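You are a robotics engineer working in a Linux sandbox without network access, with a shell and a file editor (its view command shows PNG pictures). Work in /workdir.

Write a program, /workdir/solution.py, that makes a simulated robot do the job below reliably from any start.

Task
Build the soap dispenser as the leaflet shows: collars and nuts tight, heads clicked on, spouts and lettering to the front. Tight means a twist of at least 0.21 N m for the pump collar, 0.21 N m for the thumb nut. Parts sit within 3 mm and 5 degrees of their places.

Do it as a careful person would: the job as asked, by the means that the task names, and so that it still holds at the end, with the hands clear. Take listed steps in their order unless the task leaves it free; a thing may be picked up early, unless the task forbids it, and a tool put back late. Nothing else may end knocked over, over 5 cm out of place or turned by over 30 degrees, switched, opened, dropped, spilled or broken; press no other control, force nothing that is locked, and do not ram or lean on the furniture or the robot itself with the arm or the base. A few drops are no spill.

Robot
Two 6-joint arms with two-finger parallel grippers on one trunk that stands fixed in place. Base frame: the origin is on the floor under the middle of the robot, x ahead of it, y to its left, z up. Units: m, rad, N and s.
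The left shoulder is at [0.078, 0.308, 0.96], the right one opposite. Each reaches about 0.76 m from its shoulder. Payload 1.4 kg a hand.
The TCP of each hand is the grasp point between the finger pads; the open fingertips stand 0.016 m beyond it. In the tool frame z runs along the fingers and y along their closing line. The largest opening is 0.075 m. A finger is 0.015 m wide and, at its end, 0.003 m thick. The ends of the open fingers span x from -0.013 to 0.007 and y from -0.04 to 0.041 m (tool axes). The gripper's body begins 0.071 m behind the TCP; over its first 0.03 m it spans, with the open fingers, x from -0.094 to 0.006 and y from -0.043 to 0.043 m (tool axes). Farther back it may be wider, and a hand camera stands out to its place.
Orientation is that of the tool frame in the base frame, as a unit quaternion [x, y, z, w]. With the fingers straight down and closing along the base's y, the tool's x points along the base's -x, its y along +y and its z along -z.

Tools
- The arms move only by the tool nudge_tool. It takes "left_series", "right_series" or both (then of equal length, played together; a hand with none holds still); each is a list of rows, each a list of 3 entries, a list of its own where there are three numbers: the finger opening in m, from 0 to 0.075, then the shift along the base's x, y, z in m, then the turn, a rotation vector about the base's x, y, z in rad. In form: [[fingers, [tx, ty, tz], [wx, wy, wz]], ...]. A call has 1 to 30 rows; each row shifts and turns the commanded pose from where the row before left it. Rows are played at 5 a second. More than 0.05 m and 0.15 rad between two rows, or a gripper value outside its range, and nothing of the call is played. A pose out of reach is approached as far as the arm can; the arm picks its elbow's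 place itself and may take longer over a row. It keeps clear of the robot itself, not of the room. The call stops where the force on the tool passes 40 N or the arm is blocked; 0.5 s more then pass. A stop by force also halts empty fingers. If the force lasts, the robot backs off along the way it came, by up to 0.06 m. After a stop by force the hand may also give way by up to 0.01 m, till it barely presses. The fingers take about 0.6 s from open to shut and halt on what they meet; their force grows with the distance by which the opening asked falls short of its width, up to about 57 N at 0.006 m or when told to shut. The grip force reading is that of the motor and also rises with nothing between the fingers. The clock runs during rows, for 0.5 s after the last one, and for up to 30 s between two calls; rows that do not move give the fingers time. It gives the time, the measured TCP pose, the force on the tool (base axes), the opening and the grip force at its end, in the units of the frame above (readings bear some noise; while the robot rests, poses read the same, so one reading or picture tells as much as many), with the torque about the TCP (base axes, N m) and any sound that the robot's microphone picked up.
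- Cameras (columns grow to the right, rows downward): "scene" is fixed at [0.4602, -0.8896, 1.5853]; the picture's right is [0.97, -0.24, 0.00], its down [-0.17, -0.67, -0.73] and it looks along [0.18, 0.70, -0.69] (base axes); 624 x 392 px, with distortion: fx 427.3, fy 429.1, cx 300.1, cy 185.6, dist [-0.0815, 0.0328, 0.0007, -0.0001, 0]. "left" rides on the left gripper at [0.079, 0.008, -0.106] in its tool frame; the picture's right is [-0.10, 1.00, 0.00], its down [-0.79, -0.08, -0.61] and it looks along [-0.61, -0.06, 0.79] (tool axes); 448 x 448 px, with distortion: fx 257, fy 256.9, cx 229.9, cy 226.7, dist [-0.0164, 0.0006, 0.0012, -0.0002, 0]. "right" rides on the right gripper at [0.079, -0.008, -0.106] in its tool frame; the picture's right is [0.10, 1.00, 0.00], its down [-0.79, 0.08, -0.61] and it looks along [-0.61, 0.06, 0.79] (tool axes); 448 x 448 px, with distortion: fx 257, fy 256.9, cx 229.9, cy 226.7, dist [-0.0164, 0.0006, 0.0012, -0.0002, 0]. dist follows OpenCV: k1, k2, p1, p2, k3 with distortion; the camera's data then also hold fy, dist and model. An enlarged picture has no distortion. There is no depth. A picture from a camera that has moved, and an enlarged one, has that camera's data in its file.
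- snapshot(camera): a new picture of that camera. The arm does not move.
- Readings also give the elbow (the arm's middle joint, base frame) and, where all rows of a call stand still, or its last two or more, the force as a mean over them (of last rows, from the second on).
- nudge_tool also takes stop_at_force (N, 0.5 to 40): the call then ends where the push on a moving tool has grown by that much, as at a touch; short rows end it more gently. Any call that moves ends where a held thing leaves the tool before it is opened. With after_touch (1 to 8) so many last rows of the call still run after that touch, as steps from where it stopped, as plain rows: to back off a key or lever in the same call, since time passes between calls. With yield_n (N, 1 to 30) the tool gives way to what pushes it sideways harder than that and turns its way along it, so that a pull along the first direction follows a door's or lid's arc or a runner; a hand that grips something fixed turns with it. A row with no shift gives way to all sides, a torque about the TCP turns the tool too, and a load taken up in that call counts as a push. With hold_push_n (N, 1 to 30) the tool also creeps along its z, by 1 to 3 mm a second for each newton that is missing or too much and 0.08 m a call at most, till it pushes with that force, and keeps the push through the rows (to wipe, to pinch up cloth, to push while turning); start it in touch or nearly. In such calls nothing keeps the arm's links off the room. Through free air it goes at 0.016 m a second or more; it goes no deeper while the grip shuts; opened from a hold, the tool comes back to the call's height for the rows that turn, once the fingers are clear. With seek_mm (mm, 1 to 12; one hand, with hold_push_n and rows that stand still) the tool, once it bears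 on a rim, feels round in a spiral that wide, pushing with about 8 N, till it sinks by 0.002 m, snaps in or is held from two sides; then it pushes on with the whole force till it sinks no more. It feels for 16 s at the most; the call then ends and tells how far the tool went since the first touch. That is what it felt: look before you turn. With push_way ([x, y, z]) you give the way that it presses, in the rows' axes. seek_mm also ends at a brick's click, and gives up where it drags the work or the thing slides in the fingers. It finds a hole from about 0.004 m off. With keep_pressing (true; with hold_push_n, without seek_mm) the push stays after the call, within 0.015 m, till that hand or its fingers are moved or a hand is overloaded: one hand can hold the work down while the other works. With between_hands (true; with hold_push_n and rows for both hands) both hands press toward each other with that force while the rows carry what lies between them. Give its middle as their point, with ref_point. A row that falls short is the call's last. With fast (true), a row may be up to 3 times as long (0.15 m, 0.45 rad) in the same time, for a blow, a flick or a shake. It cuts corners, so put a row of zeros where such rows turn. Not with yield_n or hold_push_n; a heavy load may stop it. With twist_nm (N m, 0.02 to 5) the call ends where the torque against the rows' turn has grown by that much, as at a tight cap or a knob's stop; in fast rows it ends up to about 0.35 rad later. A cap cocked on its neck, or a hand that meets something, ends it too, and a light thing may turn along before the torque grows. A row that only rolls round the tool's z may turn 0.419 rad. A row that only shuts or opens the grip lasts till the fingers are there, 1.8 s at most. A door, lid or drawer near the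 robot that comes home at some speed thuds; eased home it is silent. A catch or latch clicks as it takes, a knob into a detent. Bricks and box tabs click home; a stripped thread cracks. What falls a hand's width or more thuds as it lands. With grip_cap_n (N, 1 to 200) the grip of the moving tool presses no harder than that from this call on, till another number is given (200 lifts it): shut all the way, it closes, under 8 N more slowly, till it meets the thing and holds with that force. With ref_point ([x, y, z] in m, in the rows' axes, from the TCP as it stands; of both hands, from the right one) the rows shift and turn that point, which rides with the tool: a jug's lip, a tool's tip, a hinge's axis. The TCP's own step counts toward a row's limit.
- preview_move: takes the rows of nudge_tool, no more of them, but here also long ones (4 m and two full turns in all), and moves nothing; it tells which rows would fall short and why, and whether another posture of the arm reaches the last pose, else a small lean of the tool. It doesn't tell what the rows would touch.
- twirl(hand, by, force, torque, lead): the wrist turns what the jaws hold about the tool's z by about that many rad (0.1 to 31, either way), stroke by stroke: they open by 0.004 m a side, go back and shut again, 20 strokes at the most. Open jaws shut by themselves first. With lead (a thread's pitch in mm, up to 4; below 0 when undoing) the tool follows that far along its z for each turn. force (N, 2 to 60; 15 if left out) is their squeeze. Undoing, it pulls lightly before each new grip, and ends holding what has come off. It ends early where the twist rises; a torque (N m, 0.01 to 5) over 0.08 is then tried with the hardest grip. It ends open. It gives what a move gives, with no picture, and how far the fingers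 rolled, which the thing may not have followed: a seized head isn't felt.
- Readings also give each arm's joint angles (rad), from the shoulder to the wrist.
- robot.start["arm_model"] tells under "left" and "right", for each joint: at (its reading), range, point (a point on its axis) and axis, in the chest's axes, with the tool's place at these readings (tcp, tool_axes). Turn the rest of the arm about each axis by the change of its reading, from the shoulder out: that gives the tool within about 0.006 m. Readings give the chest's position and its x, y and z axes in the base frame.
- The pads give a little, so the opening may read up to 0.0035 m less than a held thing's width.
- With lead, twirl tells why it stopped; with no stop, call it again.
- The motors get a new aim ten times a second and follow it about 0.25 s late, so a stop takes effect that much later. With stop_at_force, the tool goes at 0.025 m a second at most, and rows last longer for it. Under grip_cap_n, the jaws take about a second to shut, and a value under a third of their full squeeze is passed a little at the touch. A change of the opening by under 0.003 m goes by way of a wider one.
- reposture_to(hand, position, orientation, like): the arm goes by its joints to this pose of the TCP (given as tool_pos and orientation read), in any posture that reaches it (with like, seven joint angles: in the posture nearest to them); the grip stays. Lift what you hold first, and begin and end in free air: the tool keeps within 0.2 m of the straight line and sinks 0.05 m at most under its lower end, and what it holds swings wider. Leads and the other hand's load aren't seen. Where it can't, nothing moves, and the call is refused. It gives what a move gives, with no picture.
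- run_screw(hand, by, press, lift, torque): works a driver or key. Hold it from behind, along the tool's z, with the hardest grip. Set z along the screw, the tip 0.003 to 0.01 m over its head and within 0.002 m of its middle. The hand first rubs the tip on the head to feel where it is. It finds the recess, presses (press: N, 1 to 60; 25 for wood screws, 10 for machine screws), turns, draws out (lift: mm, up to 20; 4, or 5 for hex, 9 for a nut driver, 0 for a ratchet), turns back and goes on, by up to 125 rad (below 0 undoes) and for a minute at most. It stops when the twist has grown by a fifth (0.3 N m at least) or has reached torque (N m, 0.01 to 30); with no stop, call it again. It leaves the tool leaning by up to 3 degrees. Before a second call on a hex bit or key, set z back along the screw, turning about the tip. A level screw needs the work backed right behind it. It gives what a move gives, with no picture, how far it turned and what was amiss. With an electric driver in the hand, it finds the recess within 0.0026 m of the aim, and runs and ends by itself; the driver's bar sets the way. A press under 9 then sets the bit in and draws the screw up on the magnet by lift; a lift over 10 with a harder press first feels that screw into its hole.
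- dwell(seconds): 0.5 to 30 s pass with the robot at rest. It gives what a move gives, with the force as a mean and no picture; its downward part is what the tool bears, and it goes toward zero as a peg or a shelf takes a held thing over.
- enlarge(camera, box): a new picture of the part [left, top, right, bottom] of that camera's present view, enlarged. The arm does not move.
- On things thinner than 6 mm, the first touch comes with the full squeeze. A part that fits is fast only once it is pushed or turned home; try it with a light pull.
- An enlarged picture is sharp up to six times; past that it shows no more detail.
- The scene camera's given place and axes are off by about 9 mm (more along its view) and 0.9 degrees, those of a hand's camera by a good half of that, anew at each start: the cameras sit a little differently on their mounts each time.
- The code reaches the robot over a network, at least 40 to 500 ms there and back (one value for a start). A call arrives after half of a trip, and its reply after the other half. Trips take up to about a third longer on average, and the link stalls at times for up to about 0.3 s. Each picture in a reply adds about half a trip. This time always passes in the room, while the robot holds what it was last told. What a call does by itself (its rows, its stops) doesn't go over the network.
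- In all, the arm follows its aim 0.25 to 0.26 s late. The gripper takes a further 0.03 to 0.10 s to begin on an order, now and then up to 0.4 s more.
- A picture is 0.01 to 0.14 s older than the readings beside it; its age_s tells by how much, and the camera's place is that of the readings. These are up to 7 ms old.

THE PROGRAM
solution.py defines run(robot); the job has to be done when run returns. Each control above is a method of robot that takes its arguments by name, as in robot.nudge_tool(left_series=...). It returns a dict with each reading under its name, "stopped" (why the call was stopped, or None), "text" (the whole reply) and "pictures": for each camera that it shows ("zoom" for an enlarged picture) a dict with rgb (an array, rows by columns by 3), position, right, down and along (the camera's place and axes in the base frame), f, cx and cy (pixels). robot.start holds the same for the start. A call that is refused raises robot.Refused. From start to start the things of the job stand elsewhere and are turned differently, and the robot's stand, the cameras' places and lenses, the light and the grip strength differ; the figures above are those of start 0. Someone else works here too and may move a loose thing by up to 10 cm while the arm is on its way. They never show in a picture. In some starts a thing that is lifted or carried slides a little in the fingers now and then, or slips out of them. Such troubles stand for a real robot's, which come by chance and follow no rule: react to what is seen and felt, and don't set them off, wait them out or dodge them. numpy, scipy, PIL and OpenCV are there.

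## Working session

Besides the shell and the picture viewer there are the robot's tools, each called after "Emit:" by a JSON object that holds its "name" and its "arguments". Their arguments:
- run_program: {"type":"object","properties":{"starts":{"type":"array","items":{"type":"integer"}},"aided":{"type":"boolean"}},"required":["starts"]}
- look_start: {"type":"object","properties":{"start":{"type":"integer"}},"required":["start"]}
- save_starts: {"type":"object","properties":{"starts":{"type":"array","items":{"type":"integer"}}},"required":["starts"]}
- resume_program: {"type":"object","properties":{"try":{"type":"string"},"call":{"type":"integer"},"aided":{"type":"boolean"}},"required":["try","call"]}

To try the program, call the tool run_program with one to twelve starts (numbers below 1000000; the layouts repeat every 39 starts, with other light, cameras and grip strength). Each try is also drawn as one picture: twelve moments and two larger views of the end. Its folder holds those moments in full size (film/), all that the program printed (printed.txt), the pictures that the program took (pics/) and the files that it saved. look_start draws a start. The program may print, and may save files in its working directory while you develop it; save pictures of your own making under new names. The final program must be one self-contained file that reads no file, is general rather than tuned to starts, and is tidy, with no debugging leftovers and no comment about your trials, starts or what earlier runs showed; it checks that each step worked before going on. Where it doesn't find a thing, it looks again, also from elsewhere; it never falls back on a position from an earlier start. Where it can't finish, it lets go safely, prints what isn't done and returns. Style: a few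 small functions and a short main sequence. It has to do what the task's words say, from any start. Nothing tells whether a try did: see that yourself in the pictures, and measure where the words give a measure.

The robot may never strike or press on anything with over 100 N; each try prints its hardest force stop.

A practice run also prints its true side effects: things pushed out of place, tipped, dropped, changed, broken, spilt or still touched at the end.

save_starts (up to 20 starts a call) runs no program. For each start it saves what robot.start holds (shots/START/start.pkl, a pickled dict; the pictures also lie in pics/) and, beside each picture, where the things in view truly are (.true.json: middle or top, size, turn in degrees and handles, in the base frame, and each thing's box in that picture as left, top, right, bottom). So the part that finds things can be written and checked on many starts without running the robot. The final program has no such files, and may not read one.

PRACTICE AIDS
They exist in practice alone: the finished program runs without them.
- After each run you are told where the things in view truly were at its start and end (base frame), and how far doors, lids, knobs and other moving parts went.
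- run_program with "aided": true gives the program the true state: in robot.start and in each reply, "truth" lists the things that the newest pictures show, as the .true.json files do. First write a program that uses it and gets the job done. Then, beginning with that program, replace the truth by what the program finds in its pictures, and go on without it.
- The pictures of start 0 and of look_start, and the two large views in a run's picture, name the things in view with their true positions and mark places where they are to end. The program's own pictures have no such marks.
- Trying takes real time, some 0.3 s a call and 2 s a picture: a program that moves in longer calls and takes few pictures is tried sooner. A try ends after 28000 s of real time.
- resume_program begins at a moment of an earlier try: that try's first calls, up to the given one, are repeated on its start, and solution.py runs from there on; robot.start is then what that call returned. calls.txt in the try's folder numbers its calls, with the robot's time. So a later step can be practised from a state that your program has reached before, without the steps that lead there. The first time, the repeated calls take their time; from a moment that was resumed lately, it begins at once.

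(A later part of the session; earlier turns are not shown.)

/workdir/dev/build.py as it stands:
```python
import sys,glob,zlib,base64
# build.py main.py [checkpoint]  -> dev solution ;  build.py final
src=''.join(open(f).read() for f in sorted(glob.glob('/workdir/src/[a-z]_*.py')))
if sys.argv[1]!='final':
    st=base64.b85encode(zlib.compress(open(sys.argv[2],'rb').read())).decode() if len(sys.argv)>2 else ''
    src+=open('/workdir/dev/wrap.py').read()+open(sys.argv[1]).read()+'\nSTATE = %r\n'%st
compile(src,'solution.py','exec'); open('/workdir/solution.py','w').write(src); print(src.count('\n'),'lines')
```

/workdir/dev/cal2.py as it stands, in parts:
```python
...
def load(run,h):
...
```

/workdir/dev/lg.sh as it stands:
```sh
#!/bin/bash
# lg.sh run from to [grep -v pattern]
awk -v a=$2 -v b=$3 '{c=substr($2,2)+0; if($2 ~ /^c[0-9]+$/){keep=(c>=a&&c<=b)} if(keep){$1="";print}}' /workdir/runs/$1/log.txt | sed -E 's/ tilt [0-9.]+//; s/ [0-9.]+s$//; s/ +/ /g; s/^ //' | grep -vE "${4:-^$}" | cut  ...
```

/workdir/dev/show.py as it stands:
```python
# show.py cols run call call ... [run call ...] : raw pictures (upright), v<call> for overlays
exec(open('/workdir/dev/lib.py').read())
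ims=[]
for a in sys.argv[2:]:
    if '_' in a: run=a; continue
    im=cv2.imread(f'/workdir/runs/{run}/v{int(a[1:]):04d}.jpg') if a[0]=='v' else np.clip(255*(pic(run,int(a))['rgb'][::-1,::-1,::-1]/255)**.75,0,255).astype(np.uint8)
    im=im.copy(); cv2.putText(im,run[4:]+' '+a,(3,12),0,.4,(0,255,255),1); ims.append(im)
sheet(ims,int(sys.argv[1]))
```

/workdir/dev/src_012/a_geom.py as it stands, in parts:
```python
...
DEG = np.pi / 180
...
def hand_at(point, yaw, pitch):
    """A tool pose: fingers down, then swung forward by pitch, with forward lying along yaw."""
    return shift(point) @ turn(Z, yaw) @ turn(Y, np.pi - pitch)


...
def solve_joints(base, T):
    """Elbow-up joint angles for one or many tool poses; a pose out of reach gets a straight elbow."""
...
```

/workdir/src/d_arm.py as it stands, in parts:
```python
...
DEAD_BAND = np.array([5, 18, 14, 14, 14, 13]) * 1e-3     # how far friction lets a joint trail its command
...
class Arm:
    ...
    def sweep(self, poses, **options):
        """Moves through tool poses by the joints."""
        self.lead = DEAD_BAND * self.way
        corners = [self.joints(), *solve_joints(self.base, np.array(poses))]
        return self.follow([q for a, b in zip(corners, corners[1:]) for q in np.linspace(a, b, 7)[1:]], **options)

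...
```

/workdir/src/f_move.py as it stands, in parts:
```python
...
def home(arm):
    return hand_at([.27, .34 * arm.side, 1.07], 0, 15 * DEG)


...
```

Emit:
{"name": "run_program", "arguments": {"starts": [10,7,2], "aided": true}}

```text
start 10: the program ran to its end; ended at 338 s after 212 calls; force stops 0; side effects: none; picture: runs/013_start10/film.png
truly, at the start (base frame, m): dispenser bracket middle [0.404, -0.077, 0.818], turned -106.0 degrees; shampoo plate middle [0.478, 0.225, 0.773], turned -90.0 degrees; shampoo refill middle [0.54, 0.186, 0.82], turned 48.0 degrees; pump insert middle [0.595, -0.323, 0.831], turned -90.0 degrees; conditioner plate middle [0.478, 0.135, 0.773], turned -90.0 degrees; conditioner refill middle [0.7, 0.342, 0.812], turned -32.0 degrees; pump insert middle [0.595, -0.385, 0.831], turned -90.0 degrees; body wash plate middle [0.478, 0.315, 0.773], turned -90.0 degrees; body wash refill middle [0.652, 0.243, 0.812], turned 165.0 degrees; pump insert middle [0.595, -0.447, 0.831], turned -90.0 degrees; lock bar middle [0.403, 0.225, 0.77], turned -90.0 degrees; pump collar middle [0.528, -0.315, 0.766], turned -90.0 degrees; pump head middle [0.457, -0.315, 0.768], turned -90.0 degrees; pump collar middle [0.528, -0.385, 0.766], turned -90.0 degrees; pump head middle [0.457, -0.385, 0.768], turned -90.0 degrees; pump collar middle [0.528, -0.455, 0.766], turned -90.0 degrees
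truly, at the end (base frame, m): dispenser bracket middle [0.404, -0.077, 0.818], turned -106.0 degrees; shampoo plate middle [0.478, 0.225, 0.773], turned -90.0 degrees; shampoo refill middle [0.54, 0.186, 0.82], turned 48.0 degrees; pump insert middle [0.595, -0.323, 0.831], turned -90.0 degrees; conditioner plate middle [0.377, -0.069, 0.78], turned -106.0 degrees; conditioner refill middle [0.7, 0.342, 0.812], turned -32.0 degrees; pump insert middle [0.595, -0.385, 0.831], turned -90.0 degrees; body wash plate middle [0.359, -0.134, 0.78], turned -106.0 degrees; body wash refill middle [0.652, 0.243, 0.812], turned 165.0 degrees; pump insert middle [0.595, -0.447, 0.831], turned -90.0 degrees; lock bar middle [0.403, 0.225, 0.77], turned -90.0 degrees; pump collar middle [0.528, -0.315, 0.766], turned -90.0 degrees; pump head middle [0.457, -0.315, 0.768], turned -90.0 degrees; pump collar middle [0.528, -0.385, 0.766], turned -90.0 degrees; pump head middle [0.457, -0.385, 0.768], turned -90.0 degrees; pump collar middle [0.528, -0.455, 0.766], turned -90.0 degrees
queeze, force=r[s.name + '_force'], torque=r[s.name + '_ft_torque'], held=s.held and s.held.name)); return r
  File "solution.py", line 861, in send
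    raise Trouble(f'the {self.name} arm was stopped: {reply["stopped"] or "out of reach"}')
<run_path>.Trouble: the left arm was stopped: out of reach

t 338 calls 212 real 406

start 7: the program ran to its end; ended at 621 s after 463 calls; force stops 0; side effects: sd bottle1 is still touched; picture: runs/013_start7/film.png
truly, at the start (base frame, m): dispenser bracket middle [0.422, 0.017, 0.818], turned -96.0 degrees; shampoo plate middle [0.528, 0.325, 0.773], turned -90.0 degrees; shampoo refill middle [0.671, 0.514, 0.812], turned -140.0 degrees; pump insert middle [0.645, -0.223, 0.831], turned -90.0 degrees; conditioner plate middle [0.528, 0.235, 0.773], turned -90.0 degrees; conditioner refill middle [0.75, 0.229, 0.812], turned -111.0 degrees; pump insert middle [0.645, -0.285, 0.831], turned -90.0 degrees; body wash plate middle [0.528, 0.415, 0.773], turned -90.0 degrees; body wash refill middle [0.764, 0.37, 0.812], turned -4.0 degrees; pump insert middle [0.645, -0.347, 0.831], turned -90.0 degrees; lock bar middle [0.453, 0.325, 0.77], turned -90.0 degrees; pump collar middle [0.578, -0.215, 0.766], turned -90.0 degrees; pump head middle [0.507, -0.215, 0.768], turned -90.0 degrees; pump collar middle [0.578, -0.285, 0.766], turned -90.0 degrees; pump head middle [0.507, -0.285, 0.768], turned -90.0 degrees; pump collar middle [0.578, -0.355, 0.766], turned -90.0 degrees
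truly, at the end (base frame, m): dispenser bracket middle [0.422, 0.017, 0.818], turned -96.0 degrees; shampoo plate middle [0.401, 0.087, 0.78], turned -96.0 degrees; shampoo refill middle [0.671, 0.514, 0.812], turned -140.0 degrees; pump insert middle [0.645, -0.223, 0.831], turned -90.0 degrees; conditioner plate middle [0.394, 0.02, 0.78], turned -96.0 degrees; conditioner refill middle [0.428, 0.016, 0.817], turned -95.0 degrees; pump insert middle [0.645, -0.285, 0.831], turned -90.0 degrees; body wash plate middle [0.387, -0.047, 0.78], turned -97.0 degrees; body wash refill middle [0.42, -0.051, 0.817], turned -96.0 degrees; pump insert middle [0.645, -0.347, 0.831], turned -90.0 degrees; lock bar middle [0.453, 0.325, 0.77], turned -90.0 degrees; pump collar middle [0.578, -0.215, 0.766], turned -90.0 degrees; pump head middle [0.507, -0.215, 0.768], turned -90.0 degrees; pump collar middle [0.578, -0.285, 0.766], turned -90.0 degrees; pump head middle [0.507, -0.285, 0.768], turned -90.0 degrees; pump collar middle [0.578, -0.355, 0.766], turned -90.0 degrees
^^
  File "solution.py", line 1652, in g
    try: return f(*a, **k)
                ~^^^^^^^^^
  File "solution.py", line 1545, in push_home
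    raise Trouble(f'the {thing.name} sticks {seat.height(thing) / MM:.0f} mm above its seat')
<run_path>.Trouble: the purple refill sticks 5 mm above its seat

t 621 calls 463 real 797

start 2: the program ran to its end; ended at 785 s after 570 calls; force stops 0; side effects: sd bottle0 is still touched; picture: runs/013_start2/film.png
truly, at the start (base frame, m): dispenser bracket middle [0.416, -0.08, 0.818], turned -95.0 degrees; shampoo plate middle [0.378, 0.225, 0.773], turned -90.0 degrees; shampoo refill middle [0.568, 0.161, 0.771], turned -42.0 degrees; pump insert middle [0.495, -0.323, 0.831], turned -90.0 degrees; conditioner plate middle [0.378, 0.135, 0.773], turned -90.0 degrees; conditioner refill middle [0.495, 0.424, 0.812], turned -135.0 degrees; pump insert middle [0.495, -0.385, 0.831], turned -90.0 degrees; body wash plate middle [0.378, 0.315, 0.773], turned -90.0 degrees; body wash refill middle [0.326, 0.03, 0.812], turned 98.0 degrees; pump insert middle [0.495, -0.447, 0.831], turned -90.0 degrees; lock bar middle [0.303, 0.225, 0.77], turned -90.0 degrees; pump collar middle [0.428, -0.315, 0.766], turned -90.0 degrees; pump head middle [0.357, -0.315, 0.768], turned -90.0 degrees; pump collar middle [0.428, -0.385, 0.766], turned -90.0 degrees; pump head middle [0.357, -0.385, 0.768], turned -90.0 degrees; pump collar middle [0.428, -0.455, 0.766], turned -90.0 degrees
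truly, at the end (base frame, m): dispenser bracket middle [0.416, -0.08, 0.818], turned -95.0 degrees; shampoo plate middle [0.394, -0.01, 0.78], turned -95.0 degrees; shampoo refill middle [0.426, -0.011, 0.838], turned -94.0 degrees; pump insert middle [0.495, -0.323, 0.831], turned -90.0 degrees; conditioner plate middle [0.388, -0.078, 0.78], turned -94.0 degrees; conditioner refill middle [0.422, -0.08, 0.817], turned 85.0 degrees; pump insert middle [0.495, -0.385, 0.831], turned -90.0 degrees; body wash plate middle [0.383, -0.145, 0.78], turned -94.0 degrees; body wash refill middle [0.417, -0.148, 0.817], turned 85.0 degrees; pump insert middle [0.495, -0.447, 0.831], turned -90.0 degrees; lock bar middle [0.303, 0.225, 0.77], turned -90.0 degrees; pump collar middle [0.428, -0.315, 0.766], turned -90.0 degrees; pump head middle [0.357, -0.315, 0.768], turned -90.0 degrees; pump collar middle [0.428, -0.385, 0.766], turned -90.0 degrees; pump head middle [0.357, -0.385, 0.768], turned -90.0 degrees; pump collar middle [0.428, -0.455, 0.766], turned -90.0 degrees
queeze, force=r[s.name + '_force'], torque=r[s.name + '_ft_torque'], held=s.held and s.held.name)); return r
  File "solution.py", line 861, in send
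    raise Trouble(f'the {self.name} arm was stopped: {reply["stopped"] or "out of reach"}')
<run_path>.Trouble: the left arm was stopped: out of reach

t 785 calls 570 real 1032
```

```bash
cd /workdir; for r in 10 7 2; do echo == $r; grep -E 'CHECKPOINT|TROUBLE|plan|   >|BAD' runs/013_start$r/log.txt | cut -c1-250 | sed -E 's/ moved .*//; s/ +/ /g'; done; bash dev/lg.sh 013_start7 75 125 'fit . .* plate OK' 150
```

```text
== 10
 185.7 c85 CHECKPOINT survey
 185.7 c85 plan orange plate left w44 z24 yaw 1 pitch 15 slack 1.05 -> yaw -15 pitch 15 slack 0.46 final 0.1s
 253.1 c143 fit r orange plate BAD none
 261.8 c152 fit r orange plate BAD none
 267.4 c158 CHECKPOINT orange plate
 267.4 c158 plan purple plate left w44 z24 yaw 1 pitch 30 slack 1.09 -> yaw -15 pitch 30 slack 1.16 final 0.1s
 299.9 c173 fit r purple plate BAD sc 0.00 tint 0.00 n 0 sur 0.0
 325.9 c200 fit r purple plate BAD none
 333.3 c208 fit r purple plate BAD none
 337.7 c212 > left hand out of reach, approached as far as the arm can: row 2 (row 2: the arm would meet the other arm; short by 0.008 m and 0.0 rad)
 337.7 c212 TROUBLE in let_go the left arm was stopped: out of reach
 337.7 c212 CHECKPOINT end
== 7
 173.2 c83 CHECKPOINT survey
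 173.2 c83 plan orange plate left w44 z24 yaw -1 pitch 15 slack 0.82 -> yaw -7 pitch 15 slack 0.73 final 0.0s
 241.9 c142 fit r orange plate BAD none
 247.6 c148 CHECKPOINT orange plate
 247.6 c148 plan purple plate left w44 z24 yaw -1 pitch 16 slack 0.86 -> yaw -7 pitch 15 slack 0.88 final 0.0s
 279.0 c165 fit r purple plate BAD sc 0.42 tint 0.00 n 14 sur 0.6
 282.2 c168 fit r purple plate BAD sc 0.53 tint 1.00 n 19 sur 0.6
 291.5 c178 fit r purple plate BAD sc 0.29 tint 0.00 n 35 sur 9.7
 299.1 c186 fit r purple plate BAD sc 0.60 tint 1.00 n 18 sur 0.8
 308.0 c196 fit r purple plate BAD sc 0.61 tint 1.00 n 17 sur 1.4
 314.5 c203 fit r purple plate BAD none
 317.4 c206 fit r purple plate BAD none
 320.4 c210 fit r purple plate BAD sc 0.57 tint 1.00 n 19 sur 2.8
 327.9 c218 fit r purple plate BAD none
 344.1 c235 fit r orange plate BAD sc 0.71 tint 1.00 n 24 sur 0.0
 344.1 c235 fit r purple plate BAD none
 352.7 c244 fit r orange plate BAD sc 0.68 tint 1.00 n 24 sur 0.0
 352.7 c244 fit r purple plate BAD none
 358.3 c250 CHECKPOINT purple plate
 358.3 c250 plan green plate left w44 z24 yaw -1 pitch 15 slack 0.87 -> yaw -7 pitch 15 slack 0.98 final 0.0s
 389.0 c263 fit r green plate BAD sc 0.30 tint 0.00 n 19 sur 0.4
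 406.1 c280 fit r green plate BAD sc 0.28 tint 1.00 n 22 sur 13.9
 409.2 c283 fit r green plate BAD sc 0.42 tint 0.00 n 68 sur 1.9
 419.6 c294 fit r green plate BAD sc 0.38 tint 0.00 n 66 sur 2.7
 433.9 c309 fit r green plate BAD none
 443.5 c319 fit r green plate BAD none
 449.2 c325 CHECKPOINT green plate
 449.2 c325 plan orange refill left w42 z88 yaw -5 pitch 60 slack 0.29 -> yaw -97 pitch 60 slack 0.59 final 0.1s
 545.6 c405 CHECKPOINT orange refill
 545.6 c405 plan purple refill left w48 z88 yaw -22 pitch 60 slack 0.48 -> yaw -7 pitch 60 slack 0.82 final 0.1s
 580.5 c425 fit l purple plate BAD none
 620.7 c463 TROUBLE in push_home the purple refill sticks 5 mm above its seat
 620.7 c463 CHECKPOINT end
== 2
 173.4 c70 CHECKPOINT survey
 173.4 c70 plan orange plate left w44 z24 yaw -0 pitch 22 slack 0.63 -> yaw -5 pitch 22 slack 0.38 final 0.1s
 245.8 c130 fit r orange plate BAD none
 251.5 c136 fit r orange plate BAD none
 256.8 c142 CHECKPOINT orange plate
 256.8 c142 plan purple plate left w44 z24 yaw -0 pitch 15 slack 0.96 -> yaw -5 pitch 14 slack 0.65 final 0.0s
 383.6 c256 fit r purple plate BAD none
 388.6 c261 fit r purple plate BAD none
 394.7 c267 CHECKPOINT purple plate
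 394.7 c267 plan green plate left w44 z24 yaw -0 pitch 15 slack 0.80 -> yaw -5 pitch 14 slack 0.82 final 0.1s
 424.4 c281 fit r green plate BAD sc 0.46 tint 1.00 n 20 sur 0.5
 475.2 c332 fit r green plate BAD none
 481.3 c338 CHECKPOINT green plate
 481.3 c338 plan orange refill right w48 z88 yaw 8 pitch 24 slack 0.90 -> yaw -5 pitch 23 slack 1.02 final 0.2s
 545.9 c387 CHECKPOINT orange refill
 545.9 c387 plan purple refill left w42 z88 yaw 45 pitch 24 slack 0.95 -> yaw -95 pitch 24 slack 0.57 final 0.1s
 580.9 c406 fit l orange refill BAD none
 584.7 c409 fit l orange refill BAD none
 594.7 c419 fit l orange refill BAD none
 603.4 c428 fit l orange refill BAD none
 609.5 c434 fit l orange refill BAD none
 624.9 c449 fit l orange refill BAD none
 628.7 c452 fit l orange refill BAD none
 638.7 c462 fit l orange refill BAD none
 646.7 c470 fit l orange refill BAD none
 653.9 c477 fit l orange refill BAD none
 675.4 c498 fit l orange refill BAD none
 692.4 c512 CHECKPOINT purple refill
 692.4 c512 plan green refill left w48 z88 yaw 48 pitch 30 slack 0.61 -> yaw 20 pitch 30 slack 0.61 (234.2 494.8 771.1 | -15.7 89.0 15.7) 4.1s
 734.8 c535 plan green refill left w48 z88 yaw 20 pitch -19 slack 0.37 -> yaw -5 pitch 71 slack 0.74 final 0.1s
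 759.3 c548 fit l green plate BAD none
 784.8 c570 > left hand out of reach, approached as far as the arm can: row 1 (row 1: the arm would meet the other arm; short by 0.009 m and 0.035 rad)
 784.8 c570 TROUBLE in enter the left arm was stopped: out of reach
 784.8 c570 CHECKPOINT end
c76 discover l nut 2 none
c79 discover r nut 2 none
c81 discover r nut 2 sc 0.67 tint 1.00 n 37 sur 0.2 (435.0 -325.5 758.0 | -0.0 -0.0 0.1)
c83 discover r nut 2 sc 0.45 tint 0.88 n 230 sur 3.0 (435.2 -324.8 759.6 | -0.3 -0.1 7.9)
c83 CHECKPOINT survey
c83 plan orange plate left w44 z24 yaw -1 pitch 15 slack 0.82 -> yaw -7 pitch 15 slack 0.73 final
c83 pick left orange plate
c90 settle True 2 (-0.42 1.12 -6.63 | 0.21 -0.24 0.29) -> (-0.20 -0.46 -0.32 | 0.01 -0.16 0.19)
c91 grip 0.0 -> 42.7 60N
c93 enter left
c95 post_observer left
c97 fit r bracket OK sc 0.40 tint 1.00 n 580 sur 3.7 moved (0.86 3.54 3.01 | 0.44 -0.12 -0.01) truth [-5.5 -4.5 0.4]
c98 fit l bracket OK sc 0.43 tint 1.00 n 815 sur 13.9 moved (-1.00 -5.85 1.27 | -0.63 0.04 -0.13) truth [-5.1 -6.3 0.6]
c98 SEAT orange plate True (-0.1 6.3 31.3 | 1.0 1.7 0.0) sd [0.4 0.3 0.4]
c100 fit r bracket OK sc 0.47 tint 1.00 n 364 sur 4.4 moved (0.19 0.28 -0.01 | -0.16 0.05 -0.08) truth [-4.8 -5.8 0.6]
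c101 fit l bracket OK sc 0.46 tint 1.00 n 678 sur 11.4 moved (-0.18 -1.95 0.98 | -0.17 -0.06 0.00) truth [-4.9 -6.3 0.7]
c101 SEAT orange plate True (1.6 2.6 20.3 | 0.4 0.0 0.2) sd [0.3 0.2 0.3]
c109 settle False 8 (-1.87 -2.44 -2.25 | -0.38 -0.01 -0.24) -> (-0.55 1.55 -0.51 | 0.23 0.25 0.17)
c110 fit r bracket OK sc 0.45 tint 1.00 n 331 sur 1.6 moved (0.18 0.33 0.18 | -0.06 0.00 -0.01) truth [-4.8 -6. 0.7]
c111 fit l bracket OK sc 0.45 tint 1.00 n 622 sur 5.2 moved (0.14 -0.76 0.70 | -0.02 -0.09 -0.02) truth [-4.6 -6.2 0.7]
c111 SEAT orange plate True (0.3 -1.1 18.0 | -0.3 -0.3 -0.1) sd [0.3 0.2 0.3]
c115 press 0.5 moved (-1.83 2.45 -2.44 | 0.47 0.35 -0.03) F [ 0.5 -1.7 1.8]
c115 settle False 4 (-0.15 1.16 -2.01 | 0.31 0.23 0.09) -> (1.42 -2.35 -0.03 | -0.01 -0.14 0.08)
c116 fit r bracket OK sc 0.44 tint 1.00 n 382 sur 0.8 moved (-0.01 -0.10 0.01 | -0.05 0.02 -0.02) truth [-4.6 -6.2 0.7]
c117 fit l bracket OK sc 0.43 tint 0.97 n 615 sur 4.3 moved (0.04 -0.25 0.44 | 0.01 -0.03 0.07) truth [-4.7 -6.3 0.8]
c117 SEAT orange plate True (-1.3 2.5 15.1 | -0.1 0.2 -0.2) sd [0.3 0.2 0.3]
c120 settle True 3 (1.01 -2.63 0.89 | 0.03 -0.18 0.20) -> (-0.32 -0.27 0.87 | 0.51 0.31 -0.28)
c121 fit r bracket OK sc 0.46 tint 1.00 n 342 sur 0.1 moved (-0.08 0.09 0.04 | -0.00 -0.00 0.01) truth [-4.7 -6.3 0.8]
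c122 fit l bracket OK sc 0.45 tint 0.97 n 613 sur 2.3 moved (-0.10 -0.72 0.24 | -0.06 -0.00 -0.01) truth [-4.8 -6.6 0.8]
c122 SEAT orange plate True (0.7 0.6 14.9 | -0.5 -0.3 0.2) sd [0.2 0.2 0.3]
```

```bash
cd /workdir; python3 - <<'E'
import pickle,numpy as np
np.set_printoptions(precision=1,suppress=True,linewidth=200,floatmode='fixed',sign=' ',formatter={'float':lambda x:'%5.1f'%x})
M=[x for x in pickle.load(open(f'/workdir/runs/013_start7/moves.pkl','rb')) if x['arm']=='left' and 93<x['n']<142]
for a,b in zip(M,M[1:]): print(b['n'],'pre',(b['lag']+b['q']-a['q'])*1e3,'dq',(b['q']-a['q'])*1e3,'lag',b['lag']*1e3)
E
bash dev/lg.sh 013_start7 122 148 'fit' 150;  python3 dev/show.py 4 013_start7 v97 v98 v100 v101 v110 v111 v121 v122
```

```text
99 pre [-18.5 -23.7  73.4 -97.1  22.8  24.9] dq [-10.3  -2.0  48.5 -72.1  11.2  10.8] lag [ -8.3 -21.7  24.9 -25.0  11.6  14.1]
102 pre [-14.4 -21.7  33.6 -37.5  11.6  17.1] dq [ -5.2  -0.7  21.5 -18.4  -0.2   5.4] lag [ -9.2 -21.0  12.1 -19.2  11.8  11.7]
103 pre [ -9.2 -21.0 -20.2   6.6 -13.9  11.7] dq [ -0.7  -0.4  -3.9  -0.9  -5.4   2.9] lag [ -8.5 -20.6 -16.3   7.5  -8.5   8.8]
104 pre [ -8.5 -22.2 -16.3 -17.5  -8.5 -22.0] dq [ -0.1  -0.4  -0.2  -2.3  -0.3  -2.1] lag [ -8.3 -21.8 -16.0 -15.2  -8.2 -19.8]
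105 pre [ -8.3 -21.8 -16.0 -15.2  -8.2 -34.4] dq [ -0.8  -1.0   1.7  -3.6  -0.4 -17.7] lag [ -7.5 -20.8 -17.7 -11.6  -7.8 -16.7]
106 pre [  2.7 -20.8 -17.7  14.8  -7.8  11.5] dq [  2.9  -0.7   1.7  -1.2  -0.2   1.1] lag [ -0.3 -20.1 -19.4  16.0  -7.6  10.4]
107 pre [  4.6 -20.1 -19.4  18.4  -7.6  22.5] dq [  1.9  -0.4  -0.2   1.1   1.0  10.2] lag [  2.7 -19.7 -19.3  17.2  -8.6  12.3]
108 pre [  7.0 -19.7 -19.3  19.2  -8.6  13.8] dq [  1.6   1.7  -3.0   5.8  -1.5   1.1] lag [  5.4 -21.4 -16.2  13.4  -7.1  12.7]
109 pre [  7.2 -21.4 -16.2 -11.4  -7.1  12.9] dq [ -0.0   1.5  -6.6   0.8   1.2  -0.5] lag [  7.2 -22.9  -9.6 -12.2  -8.3  13.3]
112 pre [  8.6  11.6  -9.6  12.6  -8.3  -8.9] dq [ -0.2  -1.2   3.8  -2.8   0.2   0.1] lag [  8.8  12.8 -13.4  15.4  -8.5  -9.0]
113 pre [ 10.8  20.1 -13.4  15.4  -8.5 -11.8] dq [  2.0   0.9  -1.7   2.2  -1.9  -1.6] lag [  8.7  19.2 -11.7  13.2  -6.6 -10.2]
114 pre [  8.7  25.4 -11.7  13.2  -6.6 -15.4] dq [  1.3  -0.4   2.5  -2.4  -0.5  -3.3] lag [  7.5  25.8 -14.2  15.6  -6.1 -12.1]
115 pre [  0.0  20.9  15.6   1.0  -0.1  -0.0] dq [ -2.5   0.7   8.3   1.1   2.2   1.2] lag [  2.5  20.2   7.3  -0.1  -2.3  -1.2]
118 pre [ -4.8  20.2   7.3 -20.7  12.9  15.3] dq [ -2.5  -0.7   4.1 -11.9   0.1  -0.4] lag [ -2.3  20.9   3.2  -8.8  12.8  15.7]
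119 pre [ -4.0 -10.2 -22.9  16.2  16.0  22.2] dq [ -0.7  -1.1  -1.7   1.6   7.8   5.8] lag [ -3.3  -9.1 -21.2  14.6   8.2  16.4]
120 pre [ -5.2  -9.1 -25.2  18.4 -19.3  17.4] dq [ -0.4   0.3  -1.3   0.5  -6.7   5.2] lag [ -4.8  -9.4 -23.9  17.8 -12.6  12.2]
123 pre [ -6.7 -10.6 -25.3  20.9 -12.9 -12.2] dq [ -0.0   1.2  -9.6  12.6  -1.5  -1.4] lag [ -6.7 -11.8 -15.7   8.3 -11.5 -10.7]
124 pre [ -9.7  21.0 -18.0   8.3 -11.5 -16.0] dq [ -1.1   1.2  -1.0  -0.4  -3.2  -4.6] lag [ -8.7  19.7 -17.0   8.7  -8.2 -11.4]
125 pre [ -9.3  21.6 -17.0   8.7  19.4  11.8] dq [  0.5  -1.7  -2.7  -0.2   4.3   0.5] lag [ -9.9  23.4 -14.3   8.9  15.1  11.4]
126 pre [-11.0  30.3 -14.3   8.9  16.7 -11.4] dq [ -0.9   0.0   0.8  -1.0   2.8  -1.4] lag [-10.1  30.3 -15.2   9.8  13.9 -10.0]
127 pre [  0.0  20.9  15.6   1.1  -0.1  -0.0] dq [  2.0   0.7   6.1  -1.0  -2.9   1.0] lag [ -2.0  20.1   9.6   2.0   2.8  -1.0]
128 pre [ -2.0  24.6   9.6 -14.9  17.0  10.6] dq [ -0.2   1.9  -2.3   1.7   4.3  -0.2] lag [ -1.8  22.7  11.9 -16.6  12.8  10.8]
129 pre [ -1.8  27.2  11.9 -23.3  12.8  14.5] dq [ -0.8  -1.8   3.8 -11.8   4.6   3.3] lag [ -1.0  29.0   8.1 -11.4   8.2  11.2]
130 pre [ -1.0  29.0  14.1 -11.4   8.2  20.6] dq [  0.6   2.2   6.0  -2.1   0.8   5.9] lag [ -1.6  26.8   8.2  -9.4   7.4  14.6]
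131 pre [ -1.6  31.2   8.2 -12.2 -19.9  14.6] dq [ -0.0  -1.0   5.0  -6.1 -11.5   1.2] lag [ -1.6  32.2   3.2  -6.1  -8.4  13.4]
132 pre [ -1.6  38.1   3.2 -10.4  -8.4 -26.0] dq [ -1.0  12.3   0.0  -6.0   0.5 -10.6] lag [ -0.6  25.9   3.2  -4.4  -8.9 -15.4]
133 pre [ -0.6  25.9   3.2  -6.4  20.7 -15.8] dq [  0.8   0.3  -0.6   0.0   2.6  -1.1] lag [ -1.4  25.5   3.7  -6.4  18.1 -14.7]
134 pre [ -1.4  25.5   3.7  -9.5  22.5 -14.7] dq [  0.8   0.3  -0.2  -0.3  -0.2  -0.7] lag [ -2.2  25.2   3.9  -9.2  22.6 -14.0]
135 pre [ -2.2  25.2   3.9 -12.0  26.8 -14.0] dq [ -2.5  -0.9   1.9  -3.9   6.2   1.4] lag [  0.3  26.1   2.0  -8.1  20.6 -15.4]
136 pre [  0.3  34.1   2.0 -13.2  20.6 -15.4] dq [  0.6   1.2   1.5  -2.9  -0.1  -0.6] lag [ -0.3  32.9   0.5 -10.4  20.8 -14.8]
137 pre [ -0.3  42.3   0.5 -15.5  20.8 -14.8] dq [  0.7   3.3   4.5  -7.9  -0.2  -0.7] lag [ -1.0  39.1  -4.1  -7.6  20.9 -14.1]
138 pre [ -1.0  47.0  -4.1 -13.0  20.9 -14.1] dq [ -1.1   7.9  -0.0  -5.0   0.1  -0.6] lag [  0.1  39.1  -4.0  -8.1  20.8 -13.4]
139 pre [  0.1  43.4  -4.0 -11.3  20.8 -13.4] dq [  0.5   0.4  -0.3  -0.2  -0.1  -0.4] lag [ -0.3  43.0  -3.7 -11.1  20.9 -13.0]
140 pre [ -0.3  48.7  -3.7 -15.5  20.9 -13.0] dq [ -0.7   0.3  -0.1  -0.2  -0.1  -1.4] lag [  0.3  48.3  -3.6 -15.3  21.0 -11.6]
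141 pre [  0.0  20.9  15.6   1.0  -0.1  -0.0] dq [  0.1  -2.4   2.5  -1.3  -1.3   1.9] lag [ -0.1  23.3  13.1   2.3   1.1  -1.9]
c122 SEAT orange plate True (0.7 0.6 14.9 | -0.5 -0.3 0.2) sd [0.2 0.2 0.3]
c127 press 0.5 moved (-1.75 0.90 -1.85 | 0.21 0.28 -0.14) F [1.4 0. 2.3]
c127 settle False 5 (-0.79 -0.48 1.07 | 0.53 0.25 -0.25) -> (0.81 -0.12 -1.04 | 0.43 0.17 0.10)
c135 settle True 8 (0.76 -0.18 -9.04 | 0.43 0.17 0.10) -> (0.29 0.54 -0.25 | 0.35 0.49 0.08)
c135 push_home left
c141 press 0.5 moved (0.03 0.14 0.52 | -0.04 -0.07 -0.01) F [ 2.1 -2.4 4.6]
c141 settle False 6 (0.00 0.00 -9.24 | 0.00 0.00 0.00) -> (-0.04 -0.17 -2.73 | -0.09 -0.03 0.22)
c143 SEAT orange plate True (0.7 0.7 1.4 | -0.0 -0.5 -0.3) sd [0.4 0.2 0.4]
c143 let_go left
c144 press 0 moved (0.31 0.79 0.42 | -0.04 -0.00 0.07) F [ 0. -0.4 1.6]
c145 grip 56.7 -> 56.9 0N
c148 SEAT orange plate True (0.1 0.5 0.9 | -0.0 -0.3 -0.4) sd [0.2 0.2 0.2]
c148 CHECKPOINT orange plate
c148 plan purple plate left w44 z24 yaw -1 pitch 16 slack 0.86 -> yaw -7 pitch 15 slack 0.88 final
c148 pick left purple plate
```

View /workdir/dev/v.png

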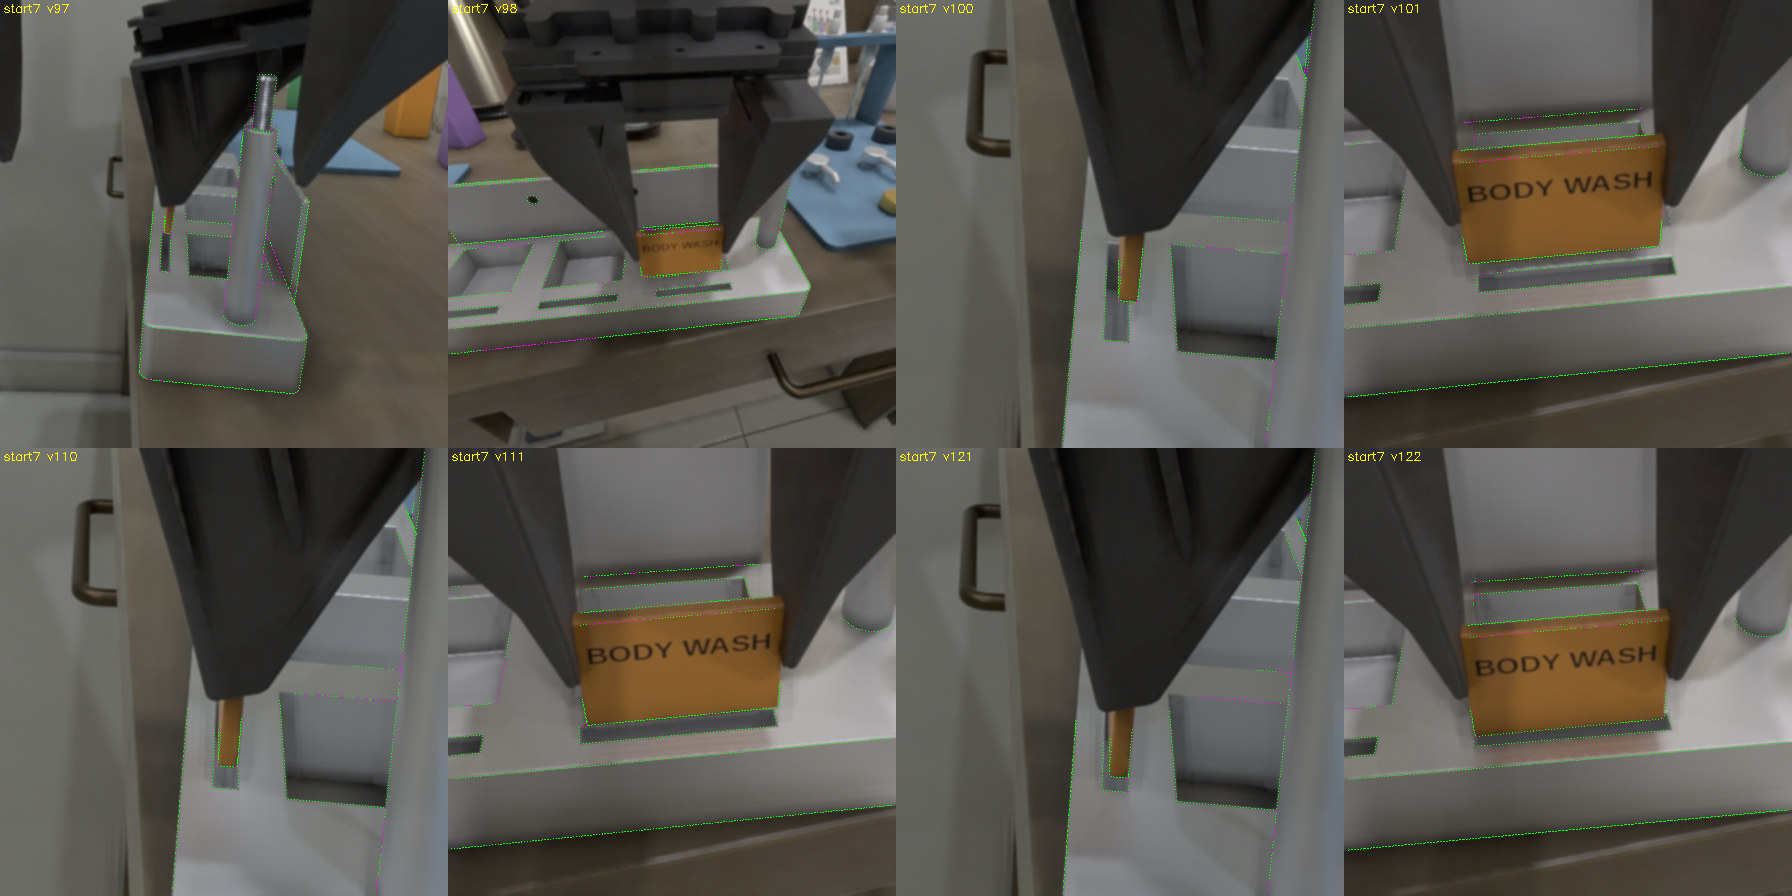

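```bash
cd /workdir; cat > dev/m3.py <<'E'
def dev_main(cell,state):
    a=cell.left; R=[]
    def send(tag,cs):
        r=a.send(cs); R.append(dict(tag=tag,cmd=solve_joints(a.base,a.command),q=a.q,j=r['left_joint angles'],F=r['left_force'],T=r['left_ft_torque'],pos=r['left_tool_pos'],ori=r['left_orientation']))
    a.sweep([home(a)]); a.sweep([hand_at([.42,.12,.97],0,20*DEG)]); c=a.q.copy(); b=DEAD_BAND; one=np.ones(6)
    send('pre',[c-.05]*3); send('pre',list(np.linspace(c-.04,c+b,5))+[c+b]*2); x=c+b
    for n,d in (14,.0015),(42,-.0018),(42,.0018):
        for k in range(n): x=x+d*np.where(np.arange(6)==0,.5,1); send('stair',[x]*2)
    for k in range(8): t=c+b+k*.001; send('again',[t-2*b-.02]*3+list(np.linspace(t-.02,t,4))+[t])
    for k in range(6): t=c+b+k*.001; send('again2',[t-2*b-.012]*2+[t]*2)
    for s in 1,-1:
        for A in 1.2,1.4,1.6,1.8,2.,2.3,2.6,3,1.6,1.6,2,2: send('pulse%.1f'%(A*s),[a.q+s*A*b,a.q+0*b,a.q+0*b])
    for s in 1,-1:
        for A in 1.6,2.,2.4,2.8,2,2,2: send('kick%.1f'%(A*s),[a.q+s*A*b,a.q+s*.8*b,a.q+s*.8*b])
    pickle.dump(R,open('R.pkl','wb'))
E
python3 dev/build.py dev/m3.py
```

```text
1686 lines
```

Emit:
{"name": "run_program", "arguments": {"starts": [7]}}

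```text
start 7: the program ran to its end; ended at 177 s after 154 calls; force stops 0; side effects: none; picture: runs/014_start7/film.png
truly, at the start (base frame, m): dispenser bracket middle [0.422, 0.017, 0.818], turned -96.0 degrees; shampoo plate middle [0.528, 0.325, 0.773], turned -90.0 degrees; shampoo refill middle [0.671, 0.514, 0.812], turned -140.0 degrees; pump insert middle [0.645, -0.223, 0.831], turned -90.0 degrees; conditioner plate middle [0.528, 0.235, 0.773], turned -90.0 degrees; conditioner refill middle [0.75, 0.229, 0.812], turned -111.0 degrees; pump insert middle [0.645, -0.285, 0.831], turned -90.0 degrees; body wash plate middle [0.528, 0.415, 0.773], turned -90.0 degrees; body wash refill middle [0.764, 0.37, 0.812], turned -4.0 degrees; pump insert middle [0.645, -0.347, 0.831], turned -90.0 degrees; lock bar middle [0.453, 0.325, 0.77], turned -90.0 degrees; pump collar middle [0.578, -0.215, 0.766], turned -90.0 degrees; pump head middle [0.507, -0.215, 0.768], turned -90.0 degrees; pump collar middle [0.578, -0.285, 0.766], turned -90.0 degrees; pump head middle [0.507, -0.285, 0.768], turned -90.0 degrees; pump collar middle [0.578, -0.355, 0.766], turned -90.0 degrees
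truly, at the end (base frame, m): dispenser bracket middle [0.422, 0.017, 0.818], turned -96.0 degrees; shampoo plate middle [0.528, 0.325, 0.773], turned -90.0 degrees; shampoo refill middle [0.671, 0.514, 0.812], turned -140.0 degrees; pump insert middle [0.645, -0.223, 0.831], turned -90.0 degrees; conditioner plate middle [0.528, 0.235, 0.773], turned -90.0 degrees; conditioner refill middle [0.75, 0.229, 0.812], turned -111.0 degrees; pump insert middle [0.645, -0.285, 0.831], turned -90.0 degrees; body wash plate middle [0.528, 0.415, 0.773], turned -90.0 degrees; body wash refill middle [0.764, 0.37, 0.812], turned -4.0 degrees; pump insert middle [0.645, -0.347, 0.831], turned -90.0 degrees; lock bar middle [0.453, 0.325, 0.77], turned -90.0 degrees; pump collar middle [0.578, -0.215, 0.766], turned -90.0 degrees; pump head middle [0.507, -0.215, 0.768], turned -90.0 degrees; pump collar middle [0.578, -0.285, 0.766], turned -90.0 degrees; pump head middle [0.507, -0.285, 0.768], turned -90.0 degrees; pump collar middle [0.578, -0.355, 0.766], turned -90.0 degrees
t 177 calls 154 real 122
```

```bash
cd /workdir; python3 - <<'E'
import pickle,numpy as np,cv2
np.set_printoptions(linewidth=200,formatter={'float':lambda x:'%5.1f'%x})
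R=pickle.load(open('runs/014_start7/R.pkl','rb')); print(R[3]['j'],R[3]['pos'],R[3]['ori'],R[3]['q'].tolist())
Q=np.array([r['q'] for r in R])*1e3; C=np.array([r['cmd'] for r in R])*1e3; J=np.array([r['j'] for r in R])*1e3
J=J[:,[0,1,3,4,5,6]]; J=J*np.sign([np.corrcoef(J[:,k],Q[:,k])[0,1] for k in range(6)]); J+=(Q-J).mean(0); print('q-j sd',(Q-J).std(0))
im=np.full((900,1500,3),255,np.uint8); S=[i for i,r in enumerate(R) if r['tag']=='stair']
for k in range(6):
    ox,oy=500*(k%3),450*(k//3); P=lambda A:np.c_[ox+250+(C[S,k]-C[S,k].mean())*5.5,oy+225-(A[S,k]-C[S,k].mean())*7].astype(np.int32)
    for g in range(-30,31,10): cv2.line(im,(ox+20,oy+225+g*7),(ox+480,oy+225+g*7),(225,225,225)); cv2.line(im,(int(ox+250+g*5.5),oy+10),(int(ox+250+g*5.5),oy+440),(225,225,225))
    cv2.polylines(im,[P(Q)],0,(255,150,150)); cv2.polylines(im,[P(J)],0,(0,0,200))
cv2.imwrite('dev/v.png',im)
for i,r in enumerate(R):
    if r['tag'][:2] in('ag','pu','ki'): print('%-9s'%r['tag'],'dq',J[i]-J[i-1],*(['lag',C[i]-J[i]] if r['tag'][0]!='p' else []))
E
```

```text
[0.482, 0.353, 0.0, 1.424, 1.04, 1.738, 0.461] [0.4209, 0.121, 0.9751] [-0.003, 0.984, 0.0, 0.18] [-0.4805894743560119, 0.353599540851399, -0.1479475929747851, -0.5289964164645888, 0.16536669735464682, 0.4596564330534433]
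q-j sd [  0.8   1.1   1.6   1.5   1.1   1.1]
again     dq [-14.0 -26.0 -16.0 -24.0 -18.0 -14.0] lag [  8.2  24.0   4.0  19.6  11.2  12.4]
again     dq [ -1.0   0.0  -3.0   2.0   2.0   4.0] lag [ 10.2  25.0   8.0  18.6  10.2   9.4]
again     dq [  3.0   2.0   3.0  -2.0   2.0  -2.0] lag [  8.2  24.0   6.0  21.6   9.2  12.4]
again     dq [ -2.0  -4.0   7.0  -4.0   0.0   2.0] lag [ 11.2  29.0  -0.0  26.6  10.2  11.4]
again     dq [  6.0   9.0 -10.0   6.0  -2.0   0.0] lag [  6.2  21.0  11.0  21.6  13.2  12.4]
again     dq [ -4.0   2.0   0.0   7.0   4.0   2.0] lag [ 11.2  20.0  12.0  15.6  10.2  11.4]
again     dq [  2.0  -5.0   7.0  -6.0   0.0   1.0] lag [ 10.2  26.0   6.0  22.6  11.2  11.4]
again     dq [  2.0   1.0   0.0  -1.0   0.0  -1.0] lag [  9.2  26.0   7.0  24.6  12.2  13.4]
again2    dq [ -2.0   2.0  -9.0   5.0 -11.0  -7.0] lag [  4.2  17.0   9.0  12.6  16.2  13.4]
again2    dq [ -2.0  -2.0   0.0  -9.0   9.0   8.0] lag [  7.2  20.0  10.0  22.6   8.2   6.4]
again2    dq [ -2.0   4.0  -7.0   7.0  -4.0  -3.0] lag [ 10.2  17.0  18.0  16.6  13.2  10.4]
again2    dq [  4.0   0.0   2.0   0.0  -1.0   0.0] lag [  7.2  18.0  17.0  17.6  15.2  11.4]
again2    dq [  0.0  -2.0  12.0   0.0   1.0   0.0] lag [  8.2  21.0   6.0  18.6  15.2  12.4]
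again2    dq [  0.0   4.0   0.0  14.0   2.0   3.0] lag [  9.2  18.0   7.0   5.6  14.2  10.4]
pulse1.2  dq [  0.0  -2.0   0.0   2.0   2.0   2.0]
pulse1.4  dq [ -4.0   0.0   0.0   2.0   2.0   0.0]
pulse1.6  dq [ -1.0   0.0   5.0   0.0   3.0   2.0]
pulse1.8  dq [  1.0   0.0   0.0   3.0   2.0   1.0]
pulse2.0  dq [ -1.0   5.0   0.0   9.0   3.0   4.0]
pulse2.3  dq [  0.0   0.0   4.0   3.0   4.0   2.0]
pulse2.6  dq [  1.0   7.0   0.0  11.0   7.0   5.0]
pulse3.0  dq [  0.0  12.0  28.0   5.0   7.0   9.0]
pulse1.6  dq [  0.0   0.0   5.0   0.0   2.0   1.0]
pulse1.6  dq [  0.0   0.0   7.0   0.0   1.0   2.0]
pulse2.0  dq [  0.0   2.0   2.0   0.0   4.0   2.0]
pulse2.0  dq [ -1.0   0.0   3.0   4.0   3.0   5.0]
pulse-1.2 dq [  0.0   0.0   0.0   0.0  -1.0   0.0]
pulse-1.4 dq [  0.0   0.0   0.0   0.0   0.0  -2.0]
pulse-1.6 dq [  0.0   0.0   0.0   0.0  -4.0   0.0]
pulse-1.8 dq [  1.0   0.0   0.0  -4.0  -3.0   0.0]
pulse-2.0 dq [  2.0   0.0   0.0  -5.0  -6.0  -5.0]
pulse-2.3 dq [ -2.0   0.0   0.0  -4.0  -5.0  -2.0]
pulse-2.6 dq [ -1.0  -2.0   0.0 -10.0  -9.0  -3.0]
pulse-3.0 dq [ -6.0 -15.0 -12.0 -12.0 -12.0  -7.0]
pulse-1.6 dq [ -1.0  -2.0   0.0   0.0  -3.0  -2.0]
pulse-1.6 dq [  0.0   2.0  -2.0   0.0  -2.0   0.0]
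pulse-2.0 dq [  0.0  -2.0   2.0   0.0  -4.0   0.0]
pulse-2.0 dq [ -2.0   0.0  -2.0  -4.0  -5.0   0.0]
kick1.6   dq [  2.0   2.0   2.0   4.0   5.0   5.0] lag [  1.7  12.2  11.0   6.3   7.1   6.5]
kick2.0   dq [  1.0   8.0   0.0   8.0   7.0   6.0] lag [  3.3   7.6   8.6   3.7   3.7   4.0]
kick2.4   dq [  0.0   7.0  14.0   6.0  11.0  12.0] lag [  4.3   7.0  -2.6   4.6   1.0  -0.6]
kick2.8   dq [  0.0  14.0  10.0  14.0  12.0  10.0] lag [  4.1   1.5  -0.9  -1.6  -1.9  -1.1]
kick2.0   dq [ -1.0   0.0  12.0   1.0   5.0   6.0] lag [  5.3  13.6  -1.1   9.2   7.1   4.7]
kick2.0   dq [  1.0   7.0   9.0   4.0   4.0   5.0] lag [  3.3   7.8   2.5   7.2   6.6   4.0]
kick2.0   dq [  2.0   5.0   9.0   2.0   3.0   5.0] lag [  2.8   9.3   1.9   9.1   7.4   4.9]
kick-1.6  dq [ -5.0  -1.0   0.0  -4.0  -5.0  -2.0] lag [  1.1 -13.1 -11.7  -6.8  -5.0  -7.8]
kick-2.0  dq [  0.0   0.0   0.0  -7.0  -5.0  -1.0] lag [ -4.0 -14.8 -10.8  -4.2  -5.8  -7.9]
kick-2.4  dq [  0.0  -6.0  -2.0  -9.0 -12.0  -9.0] lag [ -5.0  -7.5 -12.2  -0.7   1.0  -2.4]
kick-2.8  dq [ -2.0  -5.0  -5.0 -10.0 -13.0  -9.0] lag [ -2.9 -10.5  -3.7  -2.8   1.6  -2.1]
kick-2.0  dq [ -2.0   0.0   0.0  -4.0  -5.0  -2.0] lag [ -3.3 -12.2 -13.0  -5.5  -4.6  -6.3]
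kick-2.0  dq [  0.0   0.0  -2.0  -3.0  -9.0  -3.0] lag [ -2.9 -12.2 -11.6  -6.1  -2.9  -5.5]
kick-2.0  dq [  0.0  -2.0   0.0  -7.0  -7.0  -4.0] lag [ -3.6 -11.8 -10.9  -4.1  -2.3  -6.7]
```

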